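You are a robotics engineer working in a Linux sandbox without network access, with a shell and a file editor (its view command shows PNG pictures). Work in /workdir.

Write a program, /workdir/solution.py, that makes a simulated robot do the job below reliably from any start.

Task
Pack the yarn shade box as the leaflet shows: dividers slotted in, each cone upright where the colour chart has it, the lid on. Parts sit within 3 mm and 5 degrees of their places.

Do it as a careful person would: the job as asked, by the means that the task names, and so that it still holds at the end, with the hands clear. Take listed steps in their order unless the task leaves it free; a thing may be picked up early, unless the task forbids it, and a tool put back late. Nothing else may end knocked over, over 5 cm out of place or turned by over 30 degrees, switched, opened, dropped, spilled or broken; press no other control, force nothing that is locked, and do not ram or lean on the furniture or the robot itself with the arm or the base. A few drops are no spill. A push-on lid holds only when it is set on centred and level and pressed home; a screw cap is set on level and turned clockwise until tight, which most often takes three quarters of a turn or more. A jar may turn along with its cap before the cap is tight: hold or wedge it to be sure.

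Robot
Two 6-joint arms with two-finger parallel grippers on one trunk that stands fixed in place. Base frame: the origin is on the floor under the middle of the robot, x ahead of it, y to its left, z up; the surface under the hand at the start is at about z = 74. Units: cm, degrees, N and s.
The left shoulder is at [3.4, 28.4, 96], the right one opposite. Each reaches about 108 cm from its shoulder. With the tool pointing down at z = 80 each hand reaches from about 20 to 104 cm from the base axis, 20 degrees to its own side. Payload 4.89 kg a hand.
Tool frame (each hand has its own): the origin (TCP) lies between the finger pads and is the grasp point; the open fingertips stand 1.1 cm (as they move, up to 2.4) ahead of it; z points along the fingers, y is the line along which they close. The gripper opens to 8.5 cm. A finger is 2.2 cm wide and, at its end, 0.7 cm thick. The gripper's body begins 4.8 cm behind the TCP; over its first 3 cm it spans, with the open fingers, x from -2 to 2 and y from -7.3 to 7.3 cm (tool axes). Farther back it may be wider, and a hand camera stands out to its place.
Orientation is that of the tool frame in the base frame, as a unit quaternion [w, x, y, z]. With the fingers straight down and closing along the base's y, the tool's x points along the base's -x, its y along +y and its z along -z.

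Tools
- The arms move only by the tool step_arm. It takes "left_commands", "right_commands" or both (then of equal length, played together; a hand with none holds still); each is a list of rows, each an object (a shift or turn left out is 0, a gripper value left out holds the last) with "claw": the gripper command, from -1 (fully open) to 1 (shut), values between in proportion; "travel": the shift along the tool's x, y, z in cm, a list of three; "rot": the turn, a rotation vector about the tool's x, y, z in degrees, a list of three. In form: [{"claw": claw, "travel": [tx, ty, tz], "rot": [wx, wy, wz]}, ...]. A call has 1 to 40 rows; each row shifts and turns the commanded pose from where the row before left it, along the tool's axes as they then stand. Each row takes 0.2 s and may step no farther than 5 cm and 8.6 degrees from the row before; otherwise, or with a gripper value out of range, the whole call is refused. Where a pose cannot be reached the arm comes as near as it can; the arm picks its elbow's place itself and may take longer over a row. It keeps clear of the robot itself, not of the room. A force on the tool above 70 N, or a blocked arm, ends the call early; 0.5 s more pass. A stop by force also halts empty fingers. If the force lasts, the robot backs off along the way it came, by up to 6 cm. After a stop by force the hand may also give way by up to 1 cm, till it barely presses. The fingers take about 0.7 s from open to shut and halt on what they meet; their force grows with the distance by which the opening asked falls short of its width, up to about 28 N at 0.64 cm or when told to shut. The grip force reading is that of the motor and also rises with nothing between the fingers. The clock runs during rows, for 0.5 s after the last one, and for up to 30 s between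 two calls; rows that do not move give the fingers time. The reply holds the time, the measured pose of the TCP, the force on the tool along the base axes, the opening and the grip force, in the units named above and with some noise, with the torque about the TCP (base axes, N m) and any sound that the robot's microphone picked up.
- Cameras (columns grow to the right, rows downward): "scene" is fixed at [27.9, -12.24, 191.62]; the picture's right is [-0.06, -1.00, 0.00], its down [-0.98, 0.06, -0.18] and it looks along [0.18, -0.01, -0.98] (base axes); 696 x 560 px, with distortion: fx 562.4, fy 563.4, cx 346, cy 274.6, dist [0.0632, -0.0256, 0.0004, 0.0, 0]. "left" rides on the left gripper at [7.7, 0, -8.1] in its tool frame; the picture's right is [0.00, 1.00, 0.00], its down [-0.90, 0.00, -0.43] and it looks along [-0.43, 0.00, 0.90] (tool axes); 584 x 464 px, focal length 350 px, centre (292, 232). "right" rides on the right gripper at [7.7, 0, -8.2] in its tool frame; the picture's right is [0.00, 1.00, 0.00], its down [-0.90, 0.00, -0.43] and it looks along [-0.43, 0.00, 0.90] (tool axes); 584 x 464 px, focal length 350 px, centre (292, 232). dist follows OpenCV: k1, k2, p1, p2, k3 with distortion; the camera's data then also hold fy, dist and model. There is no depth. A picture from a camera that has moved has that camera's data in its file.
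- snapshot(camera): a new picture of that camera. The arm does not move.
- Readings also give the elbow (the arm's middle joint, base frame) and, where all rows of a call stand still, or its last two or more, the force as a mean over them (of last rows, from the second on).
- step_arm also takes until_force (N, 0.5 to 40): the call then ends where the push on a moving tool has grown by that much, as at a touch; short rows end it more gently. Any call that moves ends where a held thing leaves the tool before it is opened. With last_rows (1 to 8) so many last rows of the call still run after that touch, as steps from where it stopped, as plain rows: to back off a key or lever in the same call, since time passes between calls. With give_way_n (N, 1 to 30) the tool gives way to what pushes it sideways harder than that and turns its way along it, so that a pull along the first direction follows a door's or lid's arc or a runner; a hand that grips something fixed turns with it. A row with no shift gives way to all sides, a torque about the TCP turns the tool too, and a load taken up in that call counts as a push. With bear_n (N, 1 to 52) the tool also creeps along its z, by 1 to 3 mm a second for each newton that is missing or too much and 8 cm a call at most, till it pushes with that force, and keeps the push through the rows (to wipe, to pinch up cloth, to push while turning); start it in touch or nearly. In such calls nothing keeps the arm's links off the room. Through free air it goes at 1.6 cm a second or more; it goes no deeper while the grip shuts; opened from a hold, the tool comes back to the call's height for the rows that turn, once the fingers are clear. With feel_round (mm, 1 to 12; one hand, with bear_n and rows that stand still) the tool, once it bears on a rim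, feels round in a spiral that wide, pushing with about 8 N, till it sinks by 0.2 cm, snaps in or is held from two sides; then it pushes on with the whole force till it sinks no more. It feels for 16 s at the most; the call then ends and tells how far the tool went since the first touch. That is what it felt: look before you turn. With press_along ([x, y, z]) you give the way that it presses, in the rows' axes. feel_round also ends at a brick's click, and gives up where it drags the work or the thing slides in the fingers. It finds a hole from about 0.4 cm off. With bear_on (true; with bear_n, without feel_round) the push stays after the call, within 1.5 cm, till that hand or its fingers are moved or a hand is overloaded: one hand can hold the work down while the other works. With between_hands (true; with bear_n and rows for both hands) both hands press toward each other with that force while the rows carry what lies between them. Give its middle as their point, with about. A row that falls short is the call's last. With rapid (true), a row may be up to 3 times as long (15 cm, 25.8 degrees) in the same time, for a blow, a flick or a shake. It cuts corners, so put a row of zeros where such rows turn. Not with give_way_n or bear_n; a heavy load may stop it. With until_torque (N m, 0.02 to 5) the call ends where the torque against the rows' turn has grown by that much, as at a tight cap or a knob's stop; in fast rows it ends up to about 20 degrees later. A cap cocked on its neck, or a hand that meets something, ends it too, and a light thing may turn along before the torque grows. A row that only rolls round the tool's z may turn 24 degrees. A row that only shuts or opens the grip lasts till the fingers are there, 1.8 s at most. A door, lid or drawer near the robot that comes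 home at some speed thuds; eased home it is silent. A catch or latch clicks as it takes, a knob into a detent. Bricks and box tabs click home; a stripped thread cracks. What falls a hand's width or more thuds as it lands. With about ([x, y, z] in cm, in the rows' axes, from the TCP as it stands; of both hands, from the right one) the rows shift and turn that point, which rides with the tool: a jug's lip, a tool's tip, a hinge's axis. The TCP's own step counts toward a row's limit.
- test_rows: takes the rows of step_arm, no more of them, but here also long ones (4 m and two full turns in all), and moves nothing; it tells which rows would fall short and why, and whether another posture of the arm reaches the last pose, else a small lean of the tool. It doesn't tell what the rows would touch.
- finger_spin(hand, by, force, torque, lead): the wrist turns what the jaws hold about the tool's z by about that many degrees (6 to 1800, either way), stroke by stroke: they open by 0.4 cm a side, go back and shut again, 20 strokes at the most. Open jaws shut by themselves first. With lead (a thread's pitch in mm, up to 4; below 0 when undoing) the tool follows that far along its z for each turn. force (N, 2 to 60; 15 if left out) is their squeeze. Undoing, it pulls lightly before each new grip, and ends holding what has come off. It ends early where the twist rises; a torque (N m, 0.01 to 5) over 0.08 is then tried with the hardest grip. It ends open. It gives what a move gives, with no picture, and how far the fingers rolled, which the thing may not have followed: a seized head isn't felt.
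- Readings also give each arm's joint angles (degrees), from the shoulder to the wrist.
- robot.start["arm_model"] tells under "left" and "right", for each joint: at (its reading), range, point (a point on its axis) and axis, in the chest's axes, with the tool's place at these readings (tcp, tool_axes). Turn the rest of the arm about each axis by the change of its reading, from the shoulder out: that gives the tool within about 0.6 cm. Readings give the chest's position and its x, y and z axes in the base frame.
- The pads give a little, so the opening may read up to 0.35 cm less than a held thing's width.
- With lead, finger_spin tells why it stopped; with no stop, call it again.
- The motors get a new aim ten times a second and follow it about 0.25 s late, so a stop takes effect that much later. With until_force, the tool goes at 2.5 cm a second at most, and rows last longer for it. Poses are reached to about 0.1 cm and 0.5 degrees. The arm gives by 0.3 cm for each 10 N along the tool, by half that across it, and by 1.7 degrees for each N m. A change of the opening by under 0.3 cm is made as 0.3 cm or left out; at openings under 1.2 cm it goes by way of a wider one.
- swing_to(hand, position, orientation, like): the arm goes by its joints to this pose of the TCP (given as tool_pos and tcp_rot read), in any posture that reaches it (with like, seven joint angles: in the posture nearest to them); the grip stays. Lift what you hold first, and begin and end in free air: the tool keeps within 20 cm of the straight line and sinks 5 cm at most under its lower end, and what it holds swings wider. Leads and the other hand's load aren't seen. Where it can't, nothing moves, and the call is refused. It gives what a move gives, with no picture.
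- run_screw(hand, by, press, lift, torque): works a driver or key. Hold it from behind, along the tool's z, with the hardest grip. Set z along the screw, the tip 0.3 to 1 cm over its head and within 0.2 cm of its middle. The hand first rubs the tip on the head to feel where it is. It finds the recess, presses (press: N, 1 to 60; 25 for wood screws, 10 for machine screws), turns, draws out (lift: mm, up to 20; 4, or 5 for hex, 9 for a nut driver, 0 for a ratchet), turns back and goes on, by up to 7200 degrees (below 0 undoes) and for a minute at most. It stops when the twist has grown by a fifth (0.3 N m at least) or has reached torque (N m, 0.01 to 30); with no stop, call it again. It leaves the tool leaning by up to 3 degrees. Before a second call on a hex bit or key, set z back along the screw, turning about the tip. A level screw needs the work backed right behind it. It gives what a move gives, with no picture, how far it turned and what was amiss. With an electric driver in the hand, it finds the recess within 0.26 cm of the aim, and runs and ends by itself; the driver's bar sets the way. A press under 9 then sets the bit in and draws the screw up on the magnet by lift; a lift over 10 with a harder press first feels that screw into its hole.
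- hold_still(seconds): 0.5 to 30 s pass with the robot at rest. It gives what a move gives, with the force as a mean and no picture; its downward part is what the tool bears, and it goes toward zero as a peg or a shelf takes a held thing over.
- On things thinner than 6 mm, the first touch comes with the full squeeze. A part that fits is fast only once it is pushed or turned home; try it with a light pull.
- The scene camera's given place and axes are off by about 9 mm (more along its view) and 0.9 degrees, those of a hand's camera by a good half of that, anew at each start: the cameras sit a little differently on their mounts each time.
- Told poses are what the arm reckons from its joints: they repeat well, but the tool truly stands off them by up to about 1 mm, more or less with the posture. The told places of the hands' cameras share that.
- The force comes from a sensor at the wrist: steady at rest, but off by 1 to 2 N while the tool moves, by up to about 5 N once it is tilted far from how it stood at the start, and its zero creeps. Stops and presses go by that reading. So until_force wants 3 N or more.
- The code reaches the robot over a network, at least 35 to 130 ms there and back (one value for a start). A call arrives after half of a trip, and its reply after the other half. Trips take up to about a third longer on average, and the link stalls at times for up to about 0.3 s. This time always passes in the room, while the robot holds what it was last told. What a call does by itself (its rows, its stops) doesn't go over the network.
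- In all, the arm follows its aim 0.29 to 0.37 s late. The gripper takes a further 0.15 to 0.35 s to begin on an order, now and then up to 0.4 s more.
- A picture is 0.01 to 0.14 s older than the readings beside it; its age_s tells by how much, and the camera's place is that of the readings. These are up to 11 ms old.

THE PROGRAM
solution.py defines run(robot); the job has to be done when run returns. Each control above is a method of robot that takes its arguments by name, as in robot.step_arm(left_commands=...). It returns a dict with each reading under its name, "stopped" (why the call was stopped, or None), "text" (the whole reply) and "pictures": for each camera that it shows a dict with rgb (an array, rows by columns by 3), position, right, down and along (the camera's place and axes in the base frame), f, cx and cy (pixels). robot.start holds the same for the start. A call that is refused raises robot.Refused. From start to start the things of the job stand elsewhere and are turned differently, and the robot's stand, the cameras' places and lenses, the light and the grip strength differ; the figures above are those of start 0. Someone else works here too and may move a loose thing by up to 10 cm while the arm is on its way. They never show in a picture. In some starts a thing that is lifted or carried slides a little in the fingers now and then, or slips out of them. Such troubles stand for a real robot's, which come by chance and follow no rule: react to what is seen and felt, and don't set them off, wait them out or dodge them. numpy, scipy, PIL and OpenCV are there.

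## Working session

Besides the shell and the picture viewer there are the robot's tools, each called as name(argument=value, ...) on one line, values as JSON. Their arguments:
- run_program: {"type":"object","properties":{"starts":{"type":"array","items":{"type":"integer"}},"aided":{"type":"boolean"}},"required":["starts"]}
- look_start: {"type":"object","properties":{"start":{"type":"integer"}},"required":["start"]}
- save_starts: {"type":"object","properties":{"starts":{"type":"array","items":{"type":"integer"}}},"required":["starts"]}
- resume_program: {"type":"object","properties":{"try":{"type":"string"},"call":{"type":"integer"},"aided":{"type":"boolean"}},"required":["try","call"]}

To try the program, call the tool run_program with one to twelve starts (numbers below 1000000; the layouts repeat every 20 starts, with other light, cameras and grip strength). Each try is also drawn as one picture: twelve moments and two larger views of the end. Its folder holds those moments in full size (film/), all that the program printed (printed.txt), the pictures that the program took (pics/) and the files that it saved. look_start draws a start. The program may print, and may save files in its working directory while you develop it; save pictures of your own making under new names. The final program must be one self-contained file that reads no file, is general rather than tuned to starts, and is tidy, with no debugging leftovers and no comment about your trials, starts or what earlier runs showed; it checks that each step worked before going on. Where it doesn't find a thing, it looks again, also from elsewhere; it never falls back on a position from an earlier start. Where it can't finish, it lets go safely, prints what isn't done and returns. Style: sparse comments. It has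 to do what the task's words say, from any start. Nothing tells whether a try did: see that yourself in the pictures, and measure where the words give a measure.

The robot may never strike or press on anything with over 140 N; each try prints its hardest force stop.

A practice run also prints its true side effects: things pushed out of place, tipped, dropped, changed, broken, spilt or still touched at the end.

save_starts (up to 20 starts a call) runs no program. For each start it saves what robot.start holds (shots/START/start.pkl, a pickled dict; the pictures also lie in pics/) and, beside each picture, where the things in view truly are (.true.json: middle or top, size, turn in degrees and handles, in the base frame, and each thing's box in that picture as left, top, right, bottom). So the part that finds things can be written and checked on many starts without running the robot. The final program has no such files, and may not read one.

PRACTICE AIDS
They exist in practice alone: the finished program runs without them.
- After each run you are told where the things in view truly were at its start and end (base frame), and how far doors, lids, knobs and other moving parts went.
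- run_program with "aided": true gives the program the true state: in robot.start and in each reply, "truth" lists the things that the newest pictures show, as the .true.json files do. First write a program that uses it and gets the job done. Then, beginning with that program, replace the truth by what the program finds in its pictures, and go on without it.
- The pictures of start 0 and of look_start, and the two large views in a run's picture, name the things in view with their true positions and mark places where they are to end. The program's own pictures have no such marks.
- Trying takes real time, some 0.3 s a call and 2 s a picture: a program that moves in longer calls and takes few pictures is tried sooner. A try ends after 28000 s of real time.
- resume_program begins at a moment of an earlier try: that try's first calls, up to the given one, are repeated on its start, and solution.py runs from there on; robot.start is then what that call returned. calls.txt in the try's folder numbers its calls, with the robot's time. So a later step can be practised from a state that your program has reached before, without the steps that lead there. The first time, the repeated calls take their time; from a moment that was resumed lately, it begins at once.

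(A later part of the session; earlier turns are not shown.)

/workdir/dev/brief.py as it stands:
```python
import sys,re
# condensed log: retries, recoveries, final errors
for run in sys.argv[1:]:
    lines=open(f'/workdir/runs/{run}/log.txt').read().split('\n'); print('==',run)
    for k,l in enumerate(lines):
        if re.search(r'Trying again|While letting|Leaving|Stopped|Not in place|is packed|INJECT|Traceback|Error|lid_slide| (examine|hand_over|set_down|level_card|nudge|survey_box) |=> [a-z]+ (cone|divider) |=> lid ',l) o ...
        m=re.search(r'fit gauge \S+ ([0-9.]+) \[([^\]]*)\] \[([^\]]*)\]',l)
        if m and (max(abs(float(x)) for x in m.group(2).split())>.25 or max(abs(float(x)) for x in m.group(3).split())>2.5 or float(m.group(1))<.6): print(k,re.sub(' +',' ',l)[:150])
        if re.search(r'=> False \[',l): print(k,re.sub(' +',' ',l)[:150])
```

```bash
cd /workdir; python3 dev/brief.py 016_start7 016_start4 016_start9 016_start10 | grep -vE "survey_box|examine|slipped out|lid_slide" | sed -E "s/array//g; s/'up', //; s/ +/ /g; s/\([^)]*\), \(/(/" | cut -c1-150
```

```text
== 016_start7
68 147.8 INJECT drop of long divider at row 19
82 170.9 => long divider True ([ 0.13, -0.99, -0.09]), 'yaw 7') true [55.9, -10.7, 74.6] tilt 96 yaw 7.0 err [-0.09 0.02 0.01]
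94 188.5 hand_over right
176 315.7 INJECT drop of short divider at row 5
194 333.9 => short divider True ([0., 0., 1.]), 'yaw 107') true [45.2, -26.1, 77.4] tilt 1 yaw -73.0 err [-0.12 0.01 -0.02]
243 397.2 INJECT drop of short divider at row 17
259 418.4 => short divider True ([ 0.16, -0.02, 0.99]), 'yaw -5') true [59.2, -0.4, 79.1] tilt 9 yaw -5.0 err [ 0.01 0.08 -0.06]
261 418.4 => False [-0.86 0.02 2.45] true [59.2, -0.4, 79.1] tilt 9 yaw -5.0 err [ 0.01 0.08 -0.06] ([60.9, 5.2, 76.2], -95.0, ([60.88, 5.22, 73.97]
334 484.1 INJECT drop of red cone at row 8
351 508.4 fit gauge [v72] 0.79 [0.01 0.02 0.49] [-0.5 0.1 0. ] 
352 508.4 fit gauge [v72] 0.55 [-0.38 -0.48 0.97] [ 5.3 -4.4 0. ] 
353 508.4 fit gauge [v72] 0.37 [-0.37 -0.14 0.36] [ 6.9 -6.7 -0. ] 
375 534.8 fit gauge [v76] 0.78 [ 0.04 -0.03 0.45] [ 0.2 0.4 -0. ] 
376 534.8 fit gauge [v76] 0.51 [-0.55 0.24 0.93] [-2.9 -6.3 -0. ] 
377 534.8 fit gauge [v76] 0.30 [-1.13 0.54 1.19] [-3.4 -6.3 0. ] 
399 562.2 fit gauge [v80] 0.75 [ 0.02 -0. 0.47] [-0.2 0.6 -0. ] 
400 562.2 fit gauge [v80] 0.54 [-0.62 -0.05 0.98] [ 0.4 -6.8 0. ] 
401 562.2 fit gauge [v80] 0.26 [-0.49 0.16 0.53] [-2.8 5.1 0. ] 
423 590.7 fit gauge [v84] 0.90 [ 0.05 -0.02 0.44] [0.2 1. 0. ] 
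424 590.7 fit gauge [v84] 0.57 [-0.61 -0.26 0.99] [ 2.8 -6.5 0. ] 
425 590.7 fit gauge [v84] 0.46 [-1.33 -0.62 1.32] [ 6.8 -14.5 -0. ] 
442 Trying again: the teal cone is not where it was
458 631.5 fit gauge [v91] 0.63 [-0.08 -0.06 0.52] [ 0.1 -0.6 -0. ] 
459 631.5 fit gauge [v91] 0.51 [-0.57 -0.37 1.02] [ 3.7 -6.3 -0. ] 
460 631.5 fit gauge [v91] 0.46 [-1.24 -0.87 1.32] [ 9.3 -13.9 -0. ] 
482 658.0 fit gauge [v95] 0.81 [0.04 0. 0.48] [-0.3 0.4 -0. ] 
483 658.0 fit gauge [v95] 0.51 [-0.44 -0.05 0.92] [ 0.3 -5.4 0. ] 
484 658.0 fit gauge [v95] 0.22 [-0.98 -0.23 0.84] [ 2.3 -2. 0. ] 
506 683.6 fit gauge [v99] 0.57 [-0.14 -0.02 0.55] [ 0.2 -1.6 0. ] 
507 683.6 fit gauge [v99] 0.42 [-0.53 -0.06 0.92] [ 0.4 -4.7 -0. ] 
508 683.6 fit gauge [v99] 0.20 [-1.02 -0.14 0.98] [ 1. -2.3 0. ] 
530 712.0 fit gauge [v103] 0.63 [-0.09 -0.08 0.56] [ 0.6 -0.6 -0. ] 
531 712.0 fit gauge [v103] 0.46 [-0.61 -0.34 1.09] [ 3.5 -6.4 0. ] 
532 712.0 fit gauge [v103] 0.22 [-0.16 -0.16 -0.05] [ 5.1 -7.9 0. ] 
554 738.9 fit gauge [v107] 0.63 [-0.02 -0.03 0.49] [ 0.3 -0.4 0. ] 
555 738.9 fit gauge [v107] 0.51 [-0.59 -0.23 1. ] [ 2.6 -6.8 0. ] 
556 738.9 fit gauge [v107] 0.42 [-1.12 -0.38 1.35] [ 4.3 -13. -0. ] 
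577 764.2 fit gauge [v111] 0.46 [ 0.24 -0.08 -0.33] [0.6 3.2 0. ] 
579 764.2 fit gauge [v111] 0.57 [-0.05 -0.02 0.63] [ 0. -0.6 0. ] 
580 764.2 fit gauge [v111] 0.23 [ 0.01 0.01 -0.13] [-2.3 -2.5 0. ] 
601 785.5 INJECT drop of black cone at row 9
628 808.1 => black cone True ([-0.86, -0.48, -0.14]), 'yaw -48') true [55.5, 8.6, 77.8] tilt 0 yaw 127.0 err [-9.7 1.43 -2.08]
639 825.5 => black cone True ([-0.86, -0.49, -0.17]), 'yaw -45') true [55.5, 8.6, 77.8] tilt 0 yaw 127.0 err [-9.69 1.46 -2.16]
650 838.5 hand_over left
656 864.4 fit gauge [v128] 0.66 [ 0.28 0.48 -0.47] [-6.1 4. 0. ] 
658 864.4 fit gauge [v128] 0.80 [0.02 0.08 0.27] [-0.3 0.2 0. ] 
659 864.4 fit gauge [v128] 0.48 [-0.19 -0.22 0.81] [ 3.1 -2.1 0. ] 
680 894.0 INJECT drop of white cone at row 16
701 919.5 => white cone True ([-0.72, -0.69, -0.13]), 'yaw -46') true [55.5, 8.6, 77.8] tilt 0 yaw 127.0 err [-9.38 -7.88 -2.05]
712 933.3 hand_over left
719 958.8 fit gauge [v141] 0.85 [0.03 0.03 0.47] [ 0.1 0.2 -0. ] 
720 958.8 fit gauge [v141] 0.50 [-0.61 -0.08 0.96] [ 1.4 -7.1 -0. ] 
721 958.8 fit gauge [v141] 0.19 [-0.13 0.07 -0.03] [-2.7 -2.5 -0. ] 
791 994.3 INJECT drop of lid at row 3
875 1061.3 => lid True ([0., 0., 1.]), 'yaw 85') None
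880 The box is packed.
== 016_start4
61 140.6 INJECT drop of long divider at row 6
79 158.9 => long divider True ([0., 0., 1.]), 'yaw 108') true [63.0, -30.1, 77.4] tilt 0 yaw -72.0 err [ 0.04 -0.08 0.02]
283 401.6 INJECT drop of red cone at row 2
300 423.9 fit gauge [v59] 0.91 [0.07 0.05 0.42] [-0.1 0.8 -0. ] 
301 423.9 fit gauge [v59] 0.47 [-0.79 0.05 0.9 ] [-0.1 -9.1 -0. ] 
302 423.9 fit gauge [v59] 0.30 [-1.04 -0.03 0.88] [ 0.4 -7.4 0. ] 
324 451.1 fit gauge [v63] 0.83 [0.06 0.04 0.42] [-0.1 0.8 0. ] 
325 451.1 fit gauge [v63] 0.35 [-0.29 0.04 0.47] [-1.3 -0.9 -0. ] 
326 451.1 fit gauge [v63] 0.35 [-0.45 -0.1 0.41] [-0.6 -4.7 0. ] 
348 476.8 fit gauge [v67] 0.62 [-0.27 0.05 0.59] [-0.2 -2.5 -0. ] 
349 476.8 fit gauge [v67] 0.55 [-0.61 0.05 0.96] [-0.1 -6.9 0. ] 
350 476.8 fit gauge [v67] 0.31 [0.29 0.03 0.13] [-2.9 8.8 -0. ] 
371 498.6 INJECT drop of green cone at row 11
395 521.6 => green cone True ([0., 0., 1.]), 'yaw -68') true [71.4, 5.6, 81.4] tilt 0 yaw -46.0 err [-0.02 -0.06 0.01]
408 537.8 fit gauge [v78] 0.54 [-0.42 -0.36 0.49] [ 4.5 -5. 0. ] 
409 537.8 fit gauge [v78] 0.55 [-0.41 -0.37 0.99] [ 4.6 -4.9 0. ] 
410 537.8 fit gauge [v78] 0.26 [-0.8 -0.79 1.22] [ 4. -4. 0.] 
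431 560.3 INJECT drop of teal cone at row 6
452 582.4 => teal cone True ([0., 0., 1.]), 'yaw -44') true [86.0, 38.2, 77.0] tilt 0 yaw -153.0 err [-0.02 -0.05 0.03]
465 601.6 fit gauge [v89] 0.91 [0.03 0.1 0.42] [-0.6 0.3 -0. ] 
466 601.6 fit gauge [v89] 0.46 [-0.55 -0.56 1.01] [ 6.7 -6. -0. ] 
467 601.6 fit gauge [v89] 0.19 [ 0.32 0.35 -0.49] [-4.5 3.5 -0. ] 
488 624.1 INJECT drop of blue cone at row 9
509 646.9 => blue cone True ([ 0.39, -0.15, -0.91]), 'yaw 161') true [62.6, 1.4, 77.9] tilt 155 yaw -110.0 err [-0.03 0.02 0.11]
520 662.8 hand_over left
521 Trying again: the blue cone cannot be stood up in this grip
523 662.8 set_down left
541 700.6 => blue cone True ([ 0.95, -0.28, -0.13]), 'yaw 80') true [53.7, -13.8, 75.7] tilt 97 yaw 47.0 err [ 0.02 0. -0.03]
552 721.1 hand_over left
559 748.7 fit gauge [v109] 0.87 [0.09 0.02 0.38] [-0.1 1.1 -0. ] 
560 748.7 fit gauge [v109] 0.54 [-0.28 -0.17 0.89] [ 2.1 -3.3 -0. ] 
561 748.7 fit gauge [v109] 0.36 [-0.87 -0.55 1.27] [ 6.4 -10.2 0. ] 
583 784.1 fit gauge [v113] 0.79 [0.03 0.07 0.45] [-0.6 0.7 -0. ] 
584 784.1 fit gauge [v113] 0.48 [-0.65 -0.13 0.99] [ 1.6 -7. -0. ] 
585 784.1 fit gauge [v113] 0.20 [ 0.24 0.11 -0.13] [-2.1 -2. 0. ] 
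607 812.2 fit gauge [v117] 0.82 [0.03 0.08 0.42] [-1. 0.6 -0. ] 
608 812.2 fit gauge [v117] 0.51 [-0.67 -0.06 1. ] [ 0.7 -7.1 -0. ] 
609 812.2 fit gauge [v117] 0.22 [ 0.42 0.22 -0.53] [-3.6 -0.2 -0. ] 
631 840.0 fit gauge [v121] 0.90 [0.08 0.08 0.41] [-0.5 0.5 -0. ] 
632 840.0 fit gauge [v121] 0.52 [-0.58 -0.08 0.93] [ 1.3 -7. -0. ] 
633 840.0 fit gauge [v121] 0.23 [-0.53 -0.19 0.52] [ 0.3 -3.4 -0. ] 
654 863.8 INJECT drop of grey cone at row 18
680 888.5 => grey cone True ([-0.02, -0.78, 0.63]), 'yaw -148') true [59.6, -3.3, 78.0] tilt 50 yaw 146.0 err [ 0.05 -0. 0.08]
694 909.5 fit gauge [v132] 0.35 [-0.75 -0.7 0.52] [ 3.6 -3.8 0. ] 
695 909.5 fit gauge [v132] 0.26 [-0.38 -0.45 0.26] [ 0.2 -1.1 0. ] 
703 920.1 => False [0.29 0. 0. ] true [59.7, -2.8, 77.8] tilt 0 yaw 166.0 err [ 0.07 -0.07 -0.01] ([65.4, -0.3, 76.2], -42.0, ([65.49, -0.36, 73.99]
715 934.2 fit gauge [v136] 0.78 [-0.06 -0.02 0.52] [ 0. -0. -0.] 
716 934.2 fit gauge [v136] 0.42 [-0.19 -0.63 0.99] [ 7.2 -1.5 -0. ] 
717 934.2 fit gauge [v136] 0.27 [ 0.01 -0.27 0.28] [-1.2 1.5 -0. ] 
739 961.3 fit gauge [v140] 0.87 [0.12 0.01 0.38] [0.3 0.6 0. ] 
740 961.3 fit gauge [v140] 0.49 [-0.31 0.14 0.92] [-1.1 -4.3 0. ] 
741 961.3 fit gauge [v140] 0.28 [-1.12 0.29 1.22] [-0.1 -5.2 0. ] 
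762 984.4 INJECT drop of white cone at row 11
794 1009.6 => white cone True ([-0.84, -0.51, 0.19]), 'yaw -90') true [63.4, 1.5, 77.8] tilt 0 yaw 117.0 err [ 2.51 -1.45 3.13]
805 1024.5 hand_over left
812 1050.3 fit gauge [v153] 0.88 [0.03 0.09 0.29] [-0.8 0.3 0. ] 
813 1050.3 fit gauge [v153] 0.52 [ 0.03 -0.59 0.83] [ 6.9 0.3 -0. ] 
814 1050.3 fit gauge [v153] 0.46 [-0.03 -0.49 1.18] [ 6.5 -0.1 -0. ] 
884 1087.8 INJECT drop of lid at row 13
898 1110.3 => lid True ([-0.01, -0.28, 0.96]), 'yaw 88') None
909 1126.2 set_down right
951 1159.4 => False [-0.43 0.42 0. ] true [75.6, -1.2, 77.8] tilt 0 yaw -39.0 err [ 0.04 0.01 -0.04] ([65.4, -0.3, 76.2], -42.0, ([65.5 , -0.33, 73.9
957 1159.4 => False [0. 0.38 0. ] true [67.8, -2.0, 77.8] tilt 0 yaw 66.0 err [ 0.09 0.05 -0.04] ([65.4, -0.3, 76.2], -42.0, ([65.5 , -0.33, 73.96]),
974 1159.4 => False [-0.43 0.42 0. ] true [75.6, -1.2, 77.8] tilt 0 yaw -39.0 err [ 0.04 0.01 -0.04] ([65.4, -0.3, 76.2], -42.0, ([65.5 , -0.33, 73.9
986 1181.5 fit gauge [v173] 0.90 [0.02 0.05 0.46] [-0.3 0.8 -0. ] 
987 1181.5 fit gauge [v173] 0.55 [-0.58 -0.28 1.02] [ 3.4 -5.8 -0. ] 
988 1181.5 fit gauge [v173] 0.33 [-0.19 -0.15 0.24] [ 3.4 -7.9 -0. ] 
999 1191.7 => False [ 0.04 0.41 -0.03] true [67.8, -2.0, 77.8] tilt 0 yaw 66.0 err [ 0.09 0.05 -0.04] ([65.4, -0.3, 76.2], -42.0, ([65.46, -0.32, 73.
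1011 1205.8 fit gauge [v177] 0.85 [0.05 0.05 0.45] [-0.1 0.7 -0. ] 
1012 1205.8 fit gauge [v177] 0.48 [-0.73 0.07 1.08] [-0.4 -7.6 0. ] 
1013 1205.8 fit gauge [v177] 0.24 [ 0.07 -0.01 0.05] [-0.3 2.8 0. ] 
1100 1285.6 => lid True ([0., 0., 1.]), 'yaw 138') None
1105 The box is packed.
== 016_start9
70 160.2 INJECT drop of long divider at row 14
83 183.3 => long divider True ([-0.99, 0.12, -0.03]), 'yaw 83') true [64.5, -1.9, 77.2] tilt 90 yaw -97.0 err [ 0.03 -0.08 -0.01]
94 198.1 hand_over right
137 Trying again: the short divider is not where it was
149 293.1 => short divider True ([0., 0., 1.]), 'yaw 81') true [51.9, -29.0, 76.4] tilt 0 yaw -99.0 err [-0. -0.06 -0.01]
298 460.8 fit gauge [v66] 0.51 [-0.16 -0.1 0.45] [ 1.1 -2.3 -0. ] 
299 460.8 fit gauge [v66] 0.25 [ 0.2 0.07 -0.12] [ 2. -0.6 -0. ] 
300 460.8 fit gauge [v66] 0.24 [ 0.34 0.04 -0.22] [ 2.8 -0.5 0. ] 
322 486.7 fit gauge [v70] 0.45 [-0.21 -0.03 0.51] [-0. -2.6 -0. ] 
323 486.7 fit gauge [v70] 0.43 [-0.8 0.03 0.9 ] [-0.7 -9.5 -0. ] 
324 486.7 fit gauge [v70] 0.12 [ 0.31 -0.01 -0.28] [ 0.2 -2.6 0. ] 
346 512.9 fit gauge [v74] 0.58 [ 0.01 -0.03 0.46] [-0.2 0.1 0. ] 
347 512.9 fit gauge [v74] 0.52 [-0.58 -0.03 0.95] [-0.2 -6.7 0. ] 
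348 512.9 fit gauge [v74] 0.23 [ 0.39 0.02 -0.14] [1.9 6.9 0. ] 
369 534.7 INJECT drop of green cone at row 8
390 557.1 => green cone True ([-0.97, -0.2 , -0.15]), 'yaw 97') true [53.7, 1.5, 75.7] tilt 97 yaw 47.0 err [ 0. -0. 0.01]
395 574.6 => green cone True ([-0.97, -0.2 , -0.16]), 'yaw 97') true [53.7, 1.5, 75.7] tilt 97 yaw 47.0 err [ 0.01 -0.03 -0.01]
406 587.8 hand_over left
413 614.4 fit gauge [v91] 0.87 [-0.09 0.07 0.33] [-0.3 -0.8 0. ] 
414 614.4 fit gauge [v91] 0.45 [ 0.52 -0.22 0.88] [2.9 6.1 0. ] 
415 614.4 fit gauge [v91] 0.43 [0.25 0.16 1.37] [-1.3 3. 0. ] 
436 642.0 INJECT drop of teal cone at row 4
453 665.2 fit gauge [v98] 0.51 [-0.6 -0.19 0.56] [ 1.9 -7. 0. ] 
454 665.2 fit gauge [v98] 0.28 [-0.29 -0.11 0.62] [-2.9 9.2 0. ] 
455 665.2 fit gauge [v98] 0.16 [ 0.09 0.1 -0.04] [ 1.5 -2.3 0. ] 
477 692.5 fit gauge [v102] 0.70 [-0.05 0.03 0.52] [-0.3 -0.1 0. ] 
478 692.5 fit gauge [v102] 0.44 [-0.67 0.64 0.96] [-7.3 -7.1 0. ] 
479 692.5 fit gauge [v102] 0.18 [ 0.34 -0.3 -0.22] [4.3 3. 0. ] 
501 719.3 fit gauge [v106] 0.59 [-0.03 -0.04 0.48] [ 0.3 -0.1 0. ] 
502 719.3 fit gauge [v106] 0.47 [-0.56 -0.21 0.95] [ 2.4 -6.3 0. ] 
503 719.3 fit gauge [v106] 0.19 [ 0.01 -0. -0.01] [ 2.9 -2.3 0. ] 
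525 748.4 fit gauge [v110] 0.62 [-0.12 -0.03 0.55] [ 0. -1. 0.] 
526 748.4 fit gauge [v110] 0.52 [-0.69 -0.1 1.08] [ 0.8 -7.2 0. ] 
527 748.4 fit gauge [v110] 0.26 [ 0.08 0.01 -0.23] [ 3.2 -4.9 -0. ] 
549 774.8 fit gauge [v114] 0.49 [-0.55 0.09 0.5 ] [-1.4 -6.9 -0. ] 
550 774.8 fit gauge [v114] 0.49 [-0.57 0.12 1.01] [-1.7 -7. 0. ] 
551 774.8 fit gauge [v114] 0.34 [0.01 0.27 1.51] [-3.4 -0.5 -0. ] 
572 796.4 INJECT drop of grey cone at row 3
589 818.3 fit gauge [v121] 0.55 [-0.12 -0.02 0.55] [ 0. -0.9 -0. ] 
590 818.3 fit gauge [v121] 0.44 [-0.76 0.01 1.04] [-0.4 -8.2 -0. ] 
591 818.3 fit gauge [v121] 0.18 [ 0.14 0.04 -0.13] [-1.1 -3.5 0. ] 
613 845.8 fit gauge [v125] 0.56 [-0.04 -0.04 0.48] [ 0.1 -0.8 0. ] 
614 845.8 fit gauge [v125] 0.36 [-1.05 -0.37 0.82] [ 3.9 -12.2 0. ] 
615 845.8 fit gauge [v125] 0.26 [-1.2 -0.4 1.04] [ 1.9 -7.8 -0. ] 
636 867.8 INJECT drop of white cone at row 14
664 893.0 => white cone True ([-0.57, -0.45, 0.69]), 'yaw -66') true [68.8, -6.6, 77.8] tilt 0 yaw -178.0 err [-6.12 0.2 0.32]
666 893.0 => False [ 2.12 -1.92 -0.61] true [68.8, -6.6, 77.8] tilt 0 yaw -178.0 err [-6.12 0.2 0.32] ([69.8, 2.0, 76.2], -97.0, ([69.79, 1.95, 74. 
678 913.8 fit gauge [v136] 0.89 [ 0.07 -0.09 0.52] [ 0.7 -0.2 -0. ] 
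679 913.8 fit gauge [v136] 0.88 [ 0.07 -0.09 1.01] [ 0.7 -0.2 0. ] 
680 913.8 fit gauge [v136] 0.47 [ 0.07 -0.09 0.53] [-0.2 0.3 -0. ] 
750 955.5 INJECT drop of lid at row 3
834 1022.6 => lid True ([0., 0., 1.]), 'yaw 83') None
839 The box is packed.
== 016_start10
138 227.5 !! right ['move', 'withdraw'] ['stopped in row 3 (right hand): the held thing left the tool; the commanded pose is now the measured one'] [ 
139 While letting go: the arm was stopped
154 244.6 => short divider True ([0., 0., 1.]), 'yaw 88') true [51.9, -30.7, 76.4] tilt 1 yaw -92.0 err [ 0.12 -0.1 0.06]
267 360.5 INJECT drop of red cone at row 10
284 384.3 fit gauge [v58] 0.72 [-0.03 -0.01 0.49] [ 0.5 -0.2 -0. ] 
285 384.3 fit gauge [v58] 0.48 [-0.22 0.62 1.02] [-6.6 -2.3 0. ] 
286 384.3 fit gauge [v58] 0.29 [ 0.16 -0.41 -0.42] [-3.3 -0.6 0. ] 
308 408.9 fit gauge [v62] 0.78 [ 0.01 -0.01 0.52] [-0.3 0. 0. ] 
309 408.9 fit gauge [v62] 0.53 [-0.62 -0.06 1.01] [ 0.4 -7.2 0. ] 
310 408.9 fit gauge [v62] 0.46 [-1.35 -0.01 1.28] [ -0.3 -15.7 0. ] 
332 433.5 fit gauge [v66] 0.88 [ 0.07 -0.01 0.45] [-0.1 1. 0. ] 
333 433.5 fit gauge [v66] 0.44 [-0.65 0.29 1.08] [-3.3 -6.8 0. ] 
334 433.5 fit gauge [v66] 0.21 [ 0.53 -0.11 -0.34] [3.9 5.3 0. ] 
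356 459.7 fit gauge [v70] 0.63 [-0.07 -0.04 0.53] [-0. -0.6 -0. ] 
357 459.7 fit gauge [v70] 0.38 [-0.45 -0.16 0.82] [-0.7 0.8 -0. ] 
358 459.7 fit gauge [v70] 0.25 [ 0.27 0.04 -0.17] [2.5 1.4 0. ] 
380 487.0 fit gauge [v74] 0.85 [0.11 0.04 0.42] [-0.5 0.8 0. ] 
381 487.0 fit gauge [v74] 0.48 [-0.73 -0.32 0.82] [ 3.7 -9. 0. ] 
382 487.0 fit gauge [v74] 0.44 [-1.12 -0.71 1.26] [ 7.9 -13.3 -0. ] 
404 513.8 fit gauge [v78] 0.87 [ 0.06 -0.02 0.47] [-0. 0.7 0. ] 
405 513.8 fit gauge [v78] 0.51 [-0.67 -0.06 1.06] [ 0.5 -7.2 0. ] 
406 513.8 fit gauge [v78] 0.45 [-1.39 -0.07 1.34] [ 0.5 -15.5 0. ] 
427 536.7 INJECT drop of purple cone at row 8
444 560.5 fit gauge [v85] 0.63 [-0. -0.03 0.5 ] [ 0.1 -0.1 -0. ] 
445 560.5 fit gauge [v85] 0.41 [-0.48 -0.17 0.89] [ 0.7 -2.4 -0. ] 
446 560.5 fit gauge [v85] 0.28 [-0.22 0.03 0.04] [ 3.7 -9. 0. ] 
467 583.0 INJECT drop of pink cone at row 1
484 606.8 fit gauge [v92] 0.52 [-0.28 -0.13 0.66] [ 1.2 -2.2 -0. ] 
485 606.8 fit gauge [v92] 0.54 [-0.66 -0.27 1.11] [ 2.8 -6.7 0. ] 
486 606.8 fit gauge [v92] 0.15 [-0.04 0.14 -0.1 ] [-1.6 -4.9 -0. ] 
508 635.1 fit gauge [v96] 0.72 [ 0. -0.02 0.49] [0.1 0.1 0. ] 
509 635.1 fit gauge [v96] 0.54 [-0.59 -0.19 0.99] [ 2. -6.7 0. ] 
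510 635.1 fit gauge [v96] 0.29 [-1.22 -0.35 1.21] [ 1. -5.2 0. ] 
531 657.0 INJECT drop of grey cone at row 6
548 680.1 fit gauge [v103] 0.91 [ 0.07 -0.05 0.43] [0.5 0.8 0. ] 
549 680.1 fit gauge [v103] 0.39 [-0.59 0.29 0.91] [-3.4 -6.9 0. ] 
550 680.1 fit gauge [v103] 0.25 [-0.12 0.18 0.12] [ 0.2 -0.9 0. ] 
572 706.2 fit gauge [v107] 0.87 [ 0.05 -0.04 0.27] [0.1 0.4 0. ] 
573 706.2 fit gauge [v107] 0.51 [-0.35 0.05 0.84] [-0.8 -3.9 -0. ] 
574 706.2 fit gauge [v107] 0.43 [-1.21 0.26 1.19] [ -3.2 -13.7 -0. ] 
596 730.9 fit gauge [v111] 0.82 [ 0.02 -0.03 0.48] [0.4 0.5 0. ] 
597 730.9 fit gauge [v111] 0.54 [-0.62 0.1 0.99] [-1. -6.7 -0. ] 
598 730.9 fit gauge [v111] 0.22 [-0.18 -0.02 0.02] [ 0.3 -3.3 0. ] 
668 770.3 INJECT drop of lid at row 14
684 792.3 => lid True ([-0.06, -0.22, 0.97]), 'yaw 86') None
695 807.9 set_down right
783 893.5 => lid True ([0., 0., 1.]), 'yaw -172') None
788 The box is packed.
```

```bash
cd /workdir; ls; cat build.sh; wc -l src/*.py; ls runs | tail -8
```

```text
build.sh
dev
old
pics
runs
shots
solution.py
src
src_draft
start0
#!/bin/bash
cd /workdir
if [ "$1" = final ]; then cat src/[a-y]_*.py > solution.py; else cat src/[a-z]_*.py > solution.py; [ -n "$1" ] && echo "INJECT.update($1)" >> solution.py; fi
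python3 -c "import ast;ast.parse(open('solution.py').read())"
  152 src/a_base.py
  189 src/b_arm.py
  170 src/c_view.py
  230 src/d_find.py
  230 src/e_things.py
   97 src/f_search.py
   82 src/g_grip.py
  200 src/h_scene.py
  442 src/i_job.py
  153 src/z_debug.py
 1945 total
015_start2
015_start4
015_start6
015_start7
016_start10
016_start4
016_start7
016_start9
```

```bash
cd /workdir; cat src/a_base.py src/b_arm.py
```

```text
"""Pack the yarn shade box: long dividers, short dividers, the cones row by row, the lid."""
from collections import namedtuple
from copy import copy
from itertools import product

import cv2
import numpy as np
from scipy.ndimage import gaussian_filter1d, minimum_filter1d
from scipy.optimize import least_squares, linear_sum_assignment
from scipy.spatial import Delaunay, cKDTree
from scipy.spatial.transform import Rotation

# Sizes in cm. Heights are above the table. The box's label is on its -y wall.
TABLE = 74.0
FLOOR, RIM = 0.8, 4.4
OUTER, INNER, BASE, LID = (11.95, 9.1), (11.25, 8.4), (12.55, 9.7), (12.4, 9.55)
PITCH = 5.7
LONG, SHORT, CARD_HEIGHT, CARD = 23.2, 16.6, 3.6, 0.3
RACK_TOP = 4.2
CONE_HEIGHT, SHOULDER, HEM = 6.0, 5.22, 0.55
CORE_R, SHOULDER_R, HEM_R, FOOT_R = 0.9, 1.41, 2.03, 1.7
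LID_HEIGHT, KNOB_TOP, KNOB_R = 6.55, 8.95, 1.3
OPEN = 8.5

# The chart's shades in order, as the logarithm of the yarn's RGB over that of the cone's core.
NAMES = "red orange yellow green teal blue purple pink brown grey black white".split()
SHADES = np.array([[-0.19, -1.09, -0.80], [0.06, -0.44, -0.94], [0.05, 0.03, -0.93], [-0.96, -0.22, -0.69],
                   [-1.30, -0.20, 0.10], [-1.19, -0.76, 0.14], [-0.62, -0.92, 0.04], [0.08, -0.18, 0.25],
                   [-0.67, -0.85, -0.84], [-0.40, -0.25, 0.04], [-1.24, -1.10, -0.83], [0.10, 0.23, 0.47]])
# The yarns' flanks, the card and the cores, as RGB over that of the box's rim.
PAINTS = np.array([[0.56, 0.12, 0.13], [0.76, 0.37, 0.10], [0.76, 0.66, 0.09], [0.20, 0.50, 0.19],
                   [0.10, 0.54, 0.62], [0.14, 0.26, 0.64], [0.34, 0.18, 0.55], [0.80, 0.52, 0.69],
                   [0.35, 0.23, 0.16], [0.45, 0.49, 0.56], [0.13, 0.14, 0.155], [0.86, 0.91, 0.97],
                   [1.00, 1.00, 1.00], [0.89, 0.79, 0.64]])
CREAM, TAN, NAVY, BENCH = range(12, 16)

X, Y, Z = np.eye(3)
FLIP = np.diag([-1.0, 1.0, -1.0])
CAMERA_PLACE = np.array([7.7, 0.0, -8.2])
CAMERA_AXES = np.array([[0, -0.9028, -0.43], [1, 0, 0], [0, -0.43, 0.9028]])


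class Failure(Exception):
    """An attempt that went wrong; another one may do."""


class Unfinished(Exception):
    """A step that is given up."""


def require(condition, otherwise):
    if not condition:
        raise Failure(otherwise)


def wrap(angle, period=360.0):
    return (angle + period / 2) % period - period / 2


def unit(v):
    return v / np.maximum(np.linalg.norm(v, axis=-1, keepdims=True), 1e-9)


def turn(vector):
    return Rotation.from_rotvec(np.radians(vector)).as_matrix()


def turn_of(matrix):
    return np.degrees(Rotation.from_matrix(matrix).as_rotvec())


def angle_of(matrix):
    return float(np.linalg.norm(turn_of(matrix)))


def bearing(v):
    return float(np.degrees(np.arctan2(v[1], v[0])))


class Pose:
    def __init__(self, p=(0, 0, 0), R=None):
        self.p = np.array(p, float)
        self.R = np.eye(3) if R is None else np.array(R, float)

    def __matmul__(self, other):
        return Pose(self(other.p), self.R @ other.R)

    def __call__(self, points):
        return np.asarray(points) @ self.R.T + self.p

    def inverse(self):
        return Pose(-self.R.T @ self.p, self.R.T)

    def shifted(self, by):
        return Pose(self.p + by, self.R)

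    def raised(self, by):
        return self.shifted(by * Z)

    def at_height(self, z):
        return self.raised(z - self.p[2])

    def backed(self, by):
        return self @ Pose(-by * Z)

    def spun(self, angle):
        return self @ Pose(R=turn(angle * Z))

    def nudged(self, step):
        """Shifted by step[:3] and turned by step[3:] in its own axes."""
        return self @ Pose(step[:3], turn(step[3:]))

    @property
    def yaw(self):
        return bearing(self.R[:, 0])

    @property
    def lean(self):
        """How far a tool's fingers point away from straight down."""
        return float(np.degrees(np.arccos(np.clip(-self.R[2, 2], -1, 1))))


def flat(p, yaw):
    return Pose(p, turn(yaw * Z))


def about(point, vector):
    return Pose(point - turn(vector) @ point, turn(vector))


def like(pose, yaw):
    """Of the two half-turn twins of a pose, the one nearer to that yaw."""
    return pose if abs(wrap(pose.yaw - yaw)) < 90 else pose.spun(180)


def tool_axes(yaw, tilt=0.0, roll=0.0):
    """Fingers down, then leaning. The camera's side goes down when tilt is negative."""
    return turn(yaw * Z) @ turn([roll, tilt, 0]) @ FLIP


def tool_angles(R):
    *_, z, w = Rotation.from_matrix(R @ FLIP).as_quat()
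    yaw = 2 * bearing([w, z])
    roll, tilt, _ = turn_of(turn(-yaw * Z) @ R @ FLIP)
    return np.array([wrap(yaw), tilt, roll])


def fingertip(opening):
    """How far the fingertips stand ahead of the TCP."""
    return 1.1 + 5.7 * (np.sqrt(1 - (opening / 11.4 - 0.103) ** 2) - 0.767)


class Arm:
    """One arm with its gripper and its camera."""

    def __init__(self, robot, side):
        self.robot, self.side = robot, side
        self.sign = 1 if side == "left" else -1
        self.reading = robot.start
        model = robot.start["arm_model"][side]
        used = [i for i, axis in enumerate(model["axis"]) if np.any(axis)]
        chest = np.array(robot.start["chest position"])
        self.points = np.array(model["point"])[used] + chest
        self.axes = unit(np.array(model["axis"])[used])
        self.home = np.array(model["at"])[used]
        self.ranges = np.array(model["range"])[used]
        self.home_pose = Pose(model["tcp"] + chest, np.array(model["tool_axes"]).T)
        self.aim = self.pose
        self.mount, self.table, self.palette = np.zeros(6), TABLE, None
        self.load = self.held = self.grasp_view = self.tare = None

    @property
    def pose(self):
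        w, *xyz = self.reading[self.side + "_tcp_rot"]
        return Pose(self.reading[self.side + "_tool_pos"], Rotation.from_quat([*xyz, w]).as_matrix())

    @property
    def opening(self):
        return self.reading[self.side + "_grip_width"]

    def support(self, lever=0 * X):
        """The upward force on the tool. A force at the lever's end counts double, and one opposite to it not at all."""
        force = self.reading.get(self.side + "_mean force", self.reading[self.side + "_force"])[2]
        return force + 100 * np.cross(lever, Z) @ self.reading[self.side + "_moment"] / max(lever @ lever, 1)

    def heading(self, p):
        """The direction of the arm's plane when its tool is at p."""
        d = p[:2] - self.points[0, :2]
        return bearing(d) + self.sign * np.degrees(np.arcsin(min(13.0 / np.linalg.norm(d), 1)))

    def angles(self, pose):
        yaw, tilt, roll = tool_angles(pose.R)
        heading = self.heading(pose.p)
        return np.array([heading + wrap(yaw - heading), tilt, roll])

    def twist(self, pose):
        """How far the hand is turned from its easiest yaw."""
        return abs(self.angles(pose)[0] - self.heading(pose.p))

    def forward(self, joints):
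        frame, points, axes = Pose(), [], []
        for point, axis, angle in zip(self.points, self.axes, joints - self.home):
            points.append(frame(point))
            axes.append(frame.R @ axis)
            R = turn(axis * angle)
            frame = frame @ Pose(point - R @ point, R)
        return frame @ self.home_pose, np.array(points), np.array(axes)

    def solve(self, pose):
        """Joint angles for a pose, or None."""
        joints = self.home.copy()
        pan = self.heading(pose.p) - self.heading(self.home_pose.p)
        joints[0] += pan * self.axes[0, 2]
        joints[5] += (self.angles(pose)[0] - self.angles(self.home_pose)[0] - pan) * self.axes[5, 2]
        for _ in range(30):
            now, points, axes = self.forward(joints)
            error = np.r_[pose.p - now.p, 20 * np.radians(turn_of(pose.R @ now.R.T))]
            if np.linalg.norm(error) < 0.05:
                return joints
            J = np.c_[np.cross(axes, now.p - points), 20 * axes].T
            step = np.degrees(np.linalg.solve(J.T @ J + np.eye(6), J.T @ error))
            joints += step * min(1, 25 / np.abs(step).max())
        return None

    def reaches(self, *poses):
        for pose in poses:
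            joints = self.solve(pose)
            if joints is None or not 22 < joints[2] < 156 or abs(joints[4] - 90) > 65:
                return False
            if np.any(joints < self.ranges[:, 0] + 6) or np.any(joints > self.ranges[:, 1] - 6):
                return False
        return True

    def send(self, rows, **options):
        """Plays the rows; True if a guarded move ended at a touch."""
        try:
            self.reading = self.robot.step_arm(**{self.side + "_commands": rows}, **options)
        except self.robot.Refused as refusal:
            self.aim = self.pose
            raise Failure(f"a move was refused: {refusal}")
        stopped, short = self.reading["stopped"], f"{self.side} hand out of reach" in self.reading["text"]
        miss = self.aim.inverse() @ self.pose
        if stopped or short or np.linalg.norm(miss.p) > 0.5 or angle_of(miss.R) > 1.5:
            self.aim = self.pose
        if self.load:
            part = self.load
            part.pose = self.pose @ self.held
            if self.opening < 0.12:
                self.load, part.sure = None, False
                raise Failure(f"the {part.name} slipped out")
        require(not short, "a pose was out of reach")
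        require(not stopped or "until_force" in options, "the arm was stopped")
        return bool(stopped)

    def path(self, start, end, speed):
        a, b = self.angles(start), self.angles(end)
        length = max(np.linalg.norm(end.p - start.p) / speed, np.linalg.norm(b - a) / 7.5, 1e-3)
        steps = np.ones(int(np.ceil(length)))
        if speed > 1 and len(steps) > 1:
            steps = np.r_[0.3, 0.7, steps[1:], 0.6, 0.2]
        return [Pose(start.p + t * (end.p - start.p), tool_axes(*(a + t * (b - a))))
                for t in np.cumsum(steps) / steps.sum()]

    def follow(self, poses, opening=None, rest=0, **options):
        poses = poses + poses[-1:] * rest
        for first in range(0, len(poses), 40):
            rows = []
            for pose in poses[first:first + 40]:
                step = self.aim.inverse() @ pose
                rows.append({"travel": step.p.tolist(), "rot": turn_of(step.R).tolist()})
                self.aim = pose
            if opening is not None:
                rows[0]["claw"] = 1 - 2 * opening / OPEN
            if self.send(rows, **options):
                return True
        return False

    def move(self, *goals, speed=4.5, **options):
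        poses = [self.aim]
        for goal in goals:
            poses += self.path(poses[-1], goal, speed)
        touched = self.follow(poses[1:], **options)
        # The commanded pose is never told, so its estimate is drawn toward the measured one.
        miss = self.aim.inverse() @ self.pose
        self.aim = self.aim.nudged(np.r_[miss.p, turn_of(miss.R)] / 2)
        return touched

    def feel(self, goal, force=5.0, speed=1.0, **options):
        """A slow move that ends at a touch, and tells whether it did."""
        return self.move(goal, speed=speed, until_force=force, **options)

    def settle(self, goal):
        """Trims the pose as finely as the arm's own steps allow."""
        for _ in range(3):
            self.move(goal, speed=1.0, rest=2)
            if np.abs(self.pose.p - goal.p)[:2].max() < 0.06 and angle_of(self.pose.R.T @ goal.R) < 0.45:
                return

    def grip(self, opening):
        self.send([{"claw": 1 - 2 * opening / OPEN}, {}])
        return self.opening

    def let_go(self, by=1.2, distance=8.0):
        """Opens a little and backs off along the fingers."""
        self.load = None
        self.grip(min(max(self.opening + by, 1.6), OPEN))
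        self.move(self.aim.backed(distance), speed=2.5, rest=1)

    def look(self):
        return View(self.robot.snapshot(camera=self.side)["pictures"][self.side], self)

    def vantage(self, target, distance, yaw, tilt):
        """A reachable pose that puts the target just above the middle of the picture."""
        for lean in np.arange(tilt, -35, -6.0):
            R = tool_axes(yaw, lean)
            pose = Pose(target - R @ (CAMERA_PLACE + distance * np.array([-0.28, 0, 0.96])), R)
            if self.reaches(pose):
                return pose
        return None

    def travel(self, goal, height=0.0, **options):
        """Goes up, across and down, with the TCP at least that high on the way across."""
        goals = [self.aim.at_height(height)] if self.aim.p[2] < height - 0.5 else []
        if goal.p[2] < height - 0.5:
            goals.append(goal.at_height(height))
        self.move(*goals, goal, **options)

    def inspect(self, target, distance, yaw=None, tilt=16.0):
        """A picture of the target, or None if the arm cannot get there."""
        pose = self.vantage(target, distance, self.heading(target) if yaw is None else yaw, tilt)
        if pose is None:
            return None
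        self.travel(pose, min(pose.p[2], self.table + 20), opening=None if self.load else OPEN, rest=1)
        return self.look()

    def park(self):
        p = self.points[0] * [1, 1, 0] + [36, 12 * self.sign, self.table + 31]
        if np.linalg.norm(self.aim.p - p) > 1:
            self.travel(Pose(p, tool_axes(self.heading(p))), self.table + 20)
```

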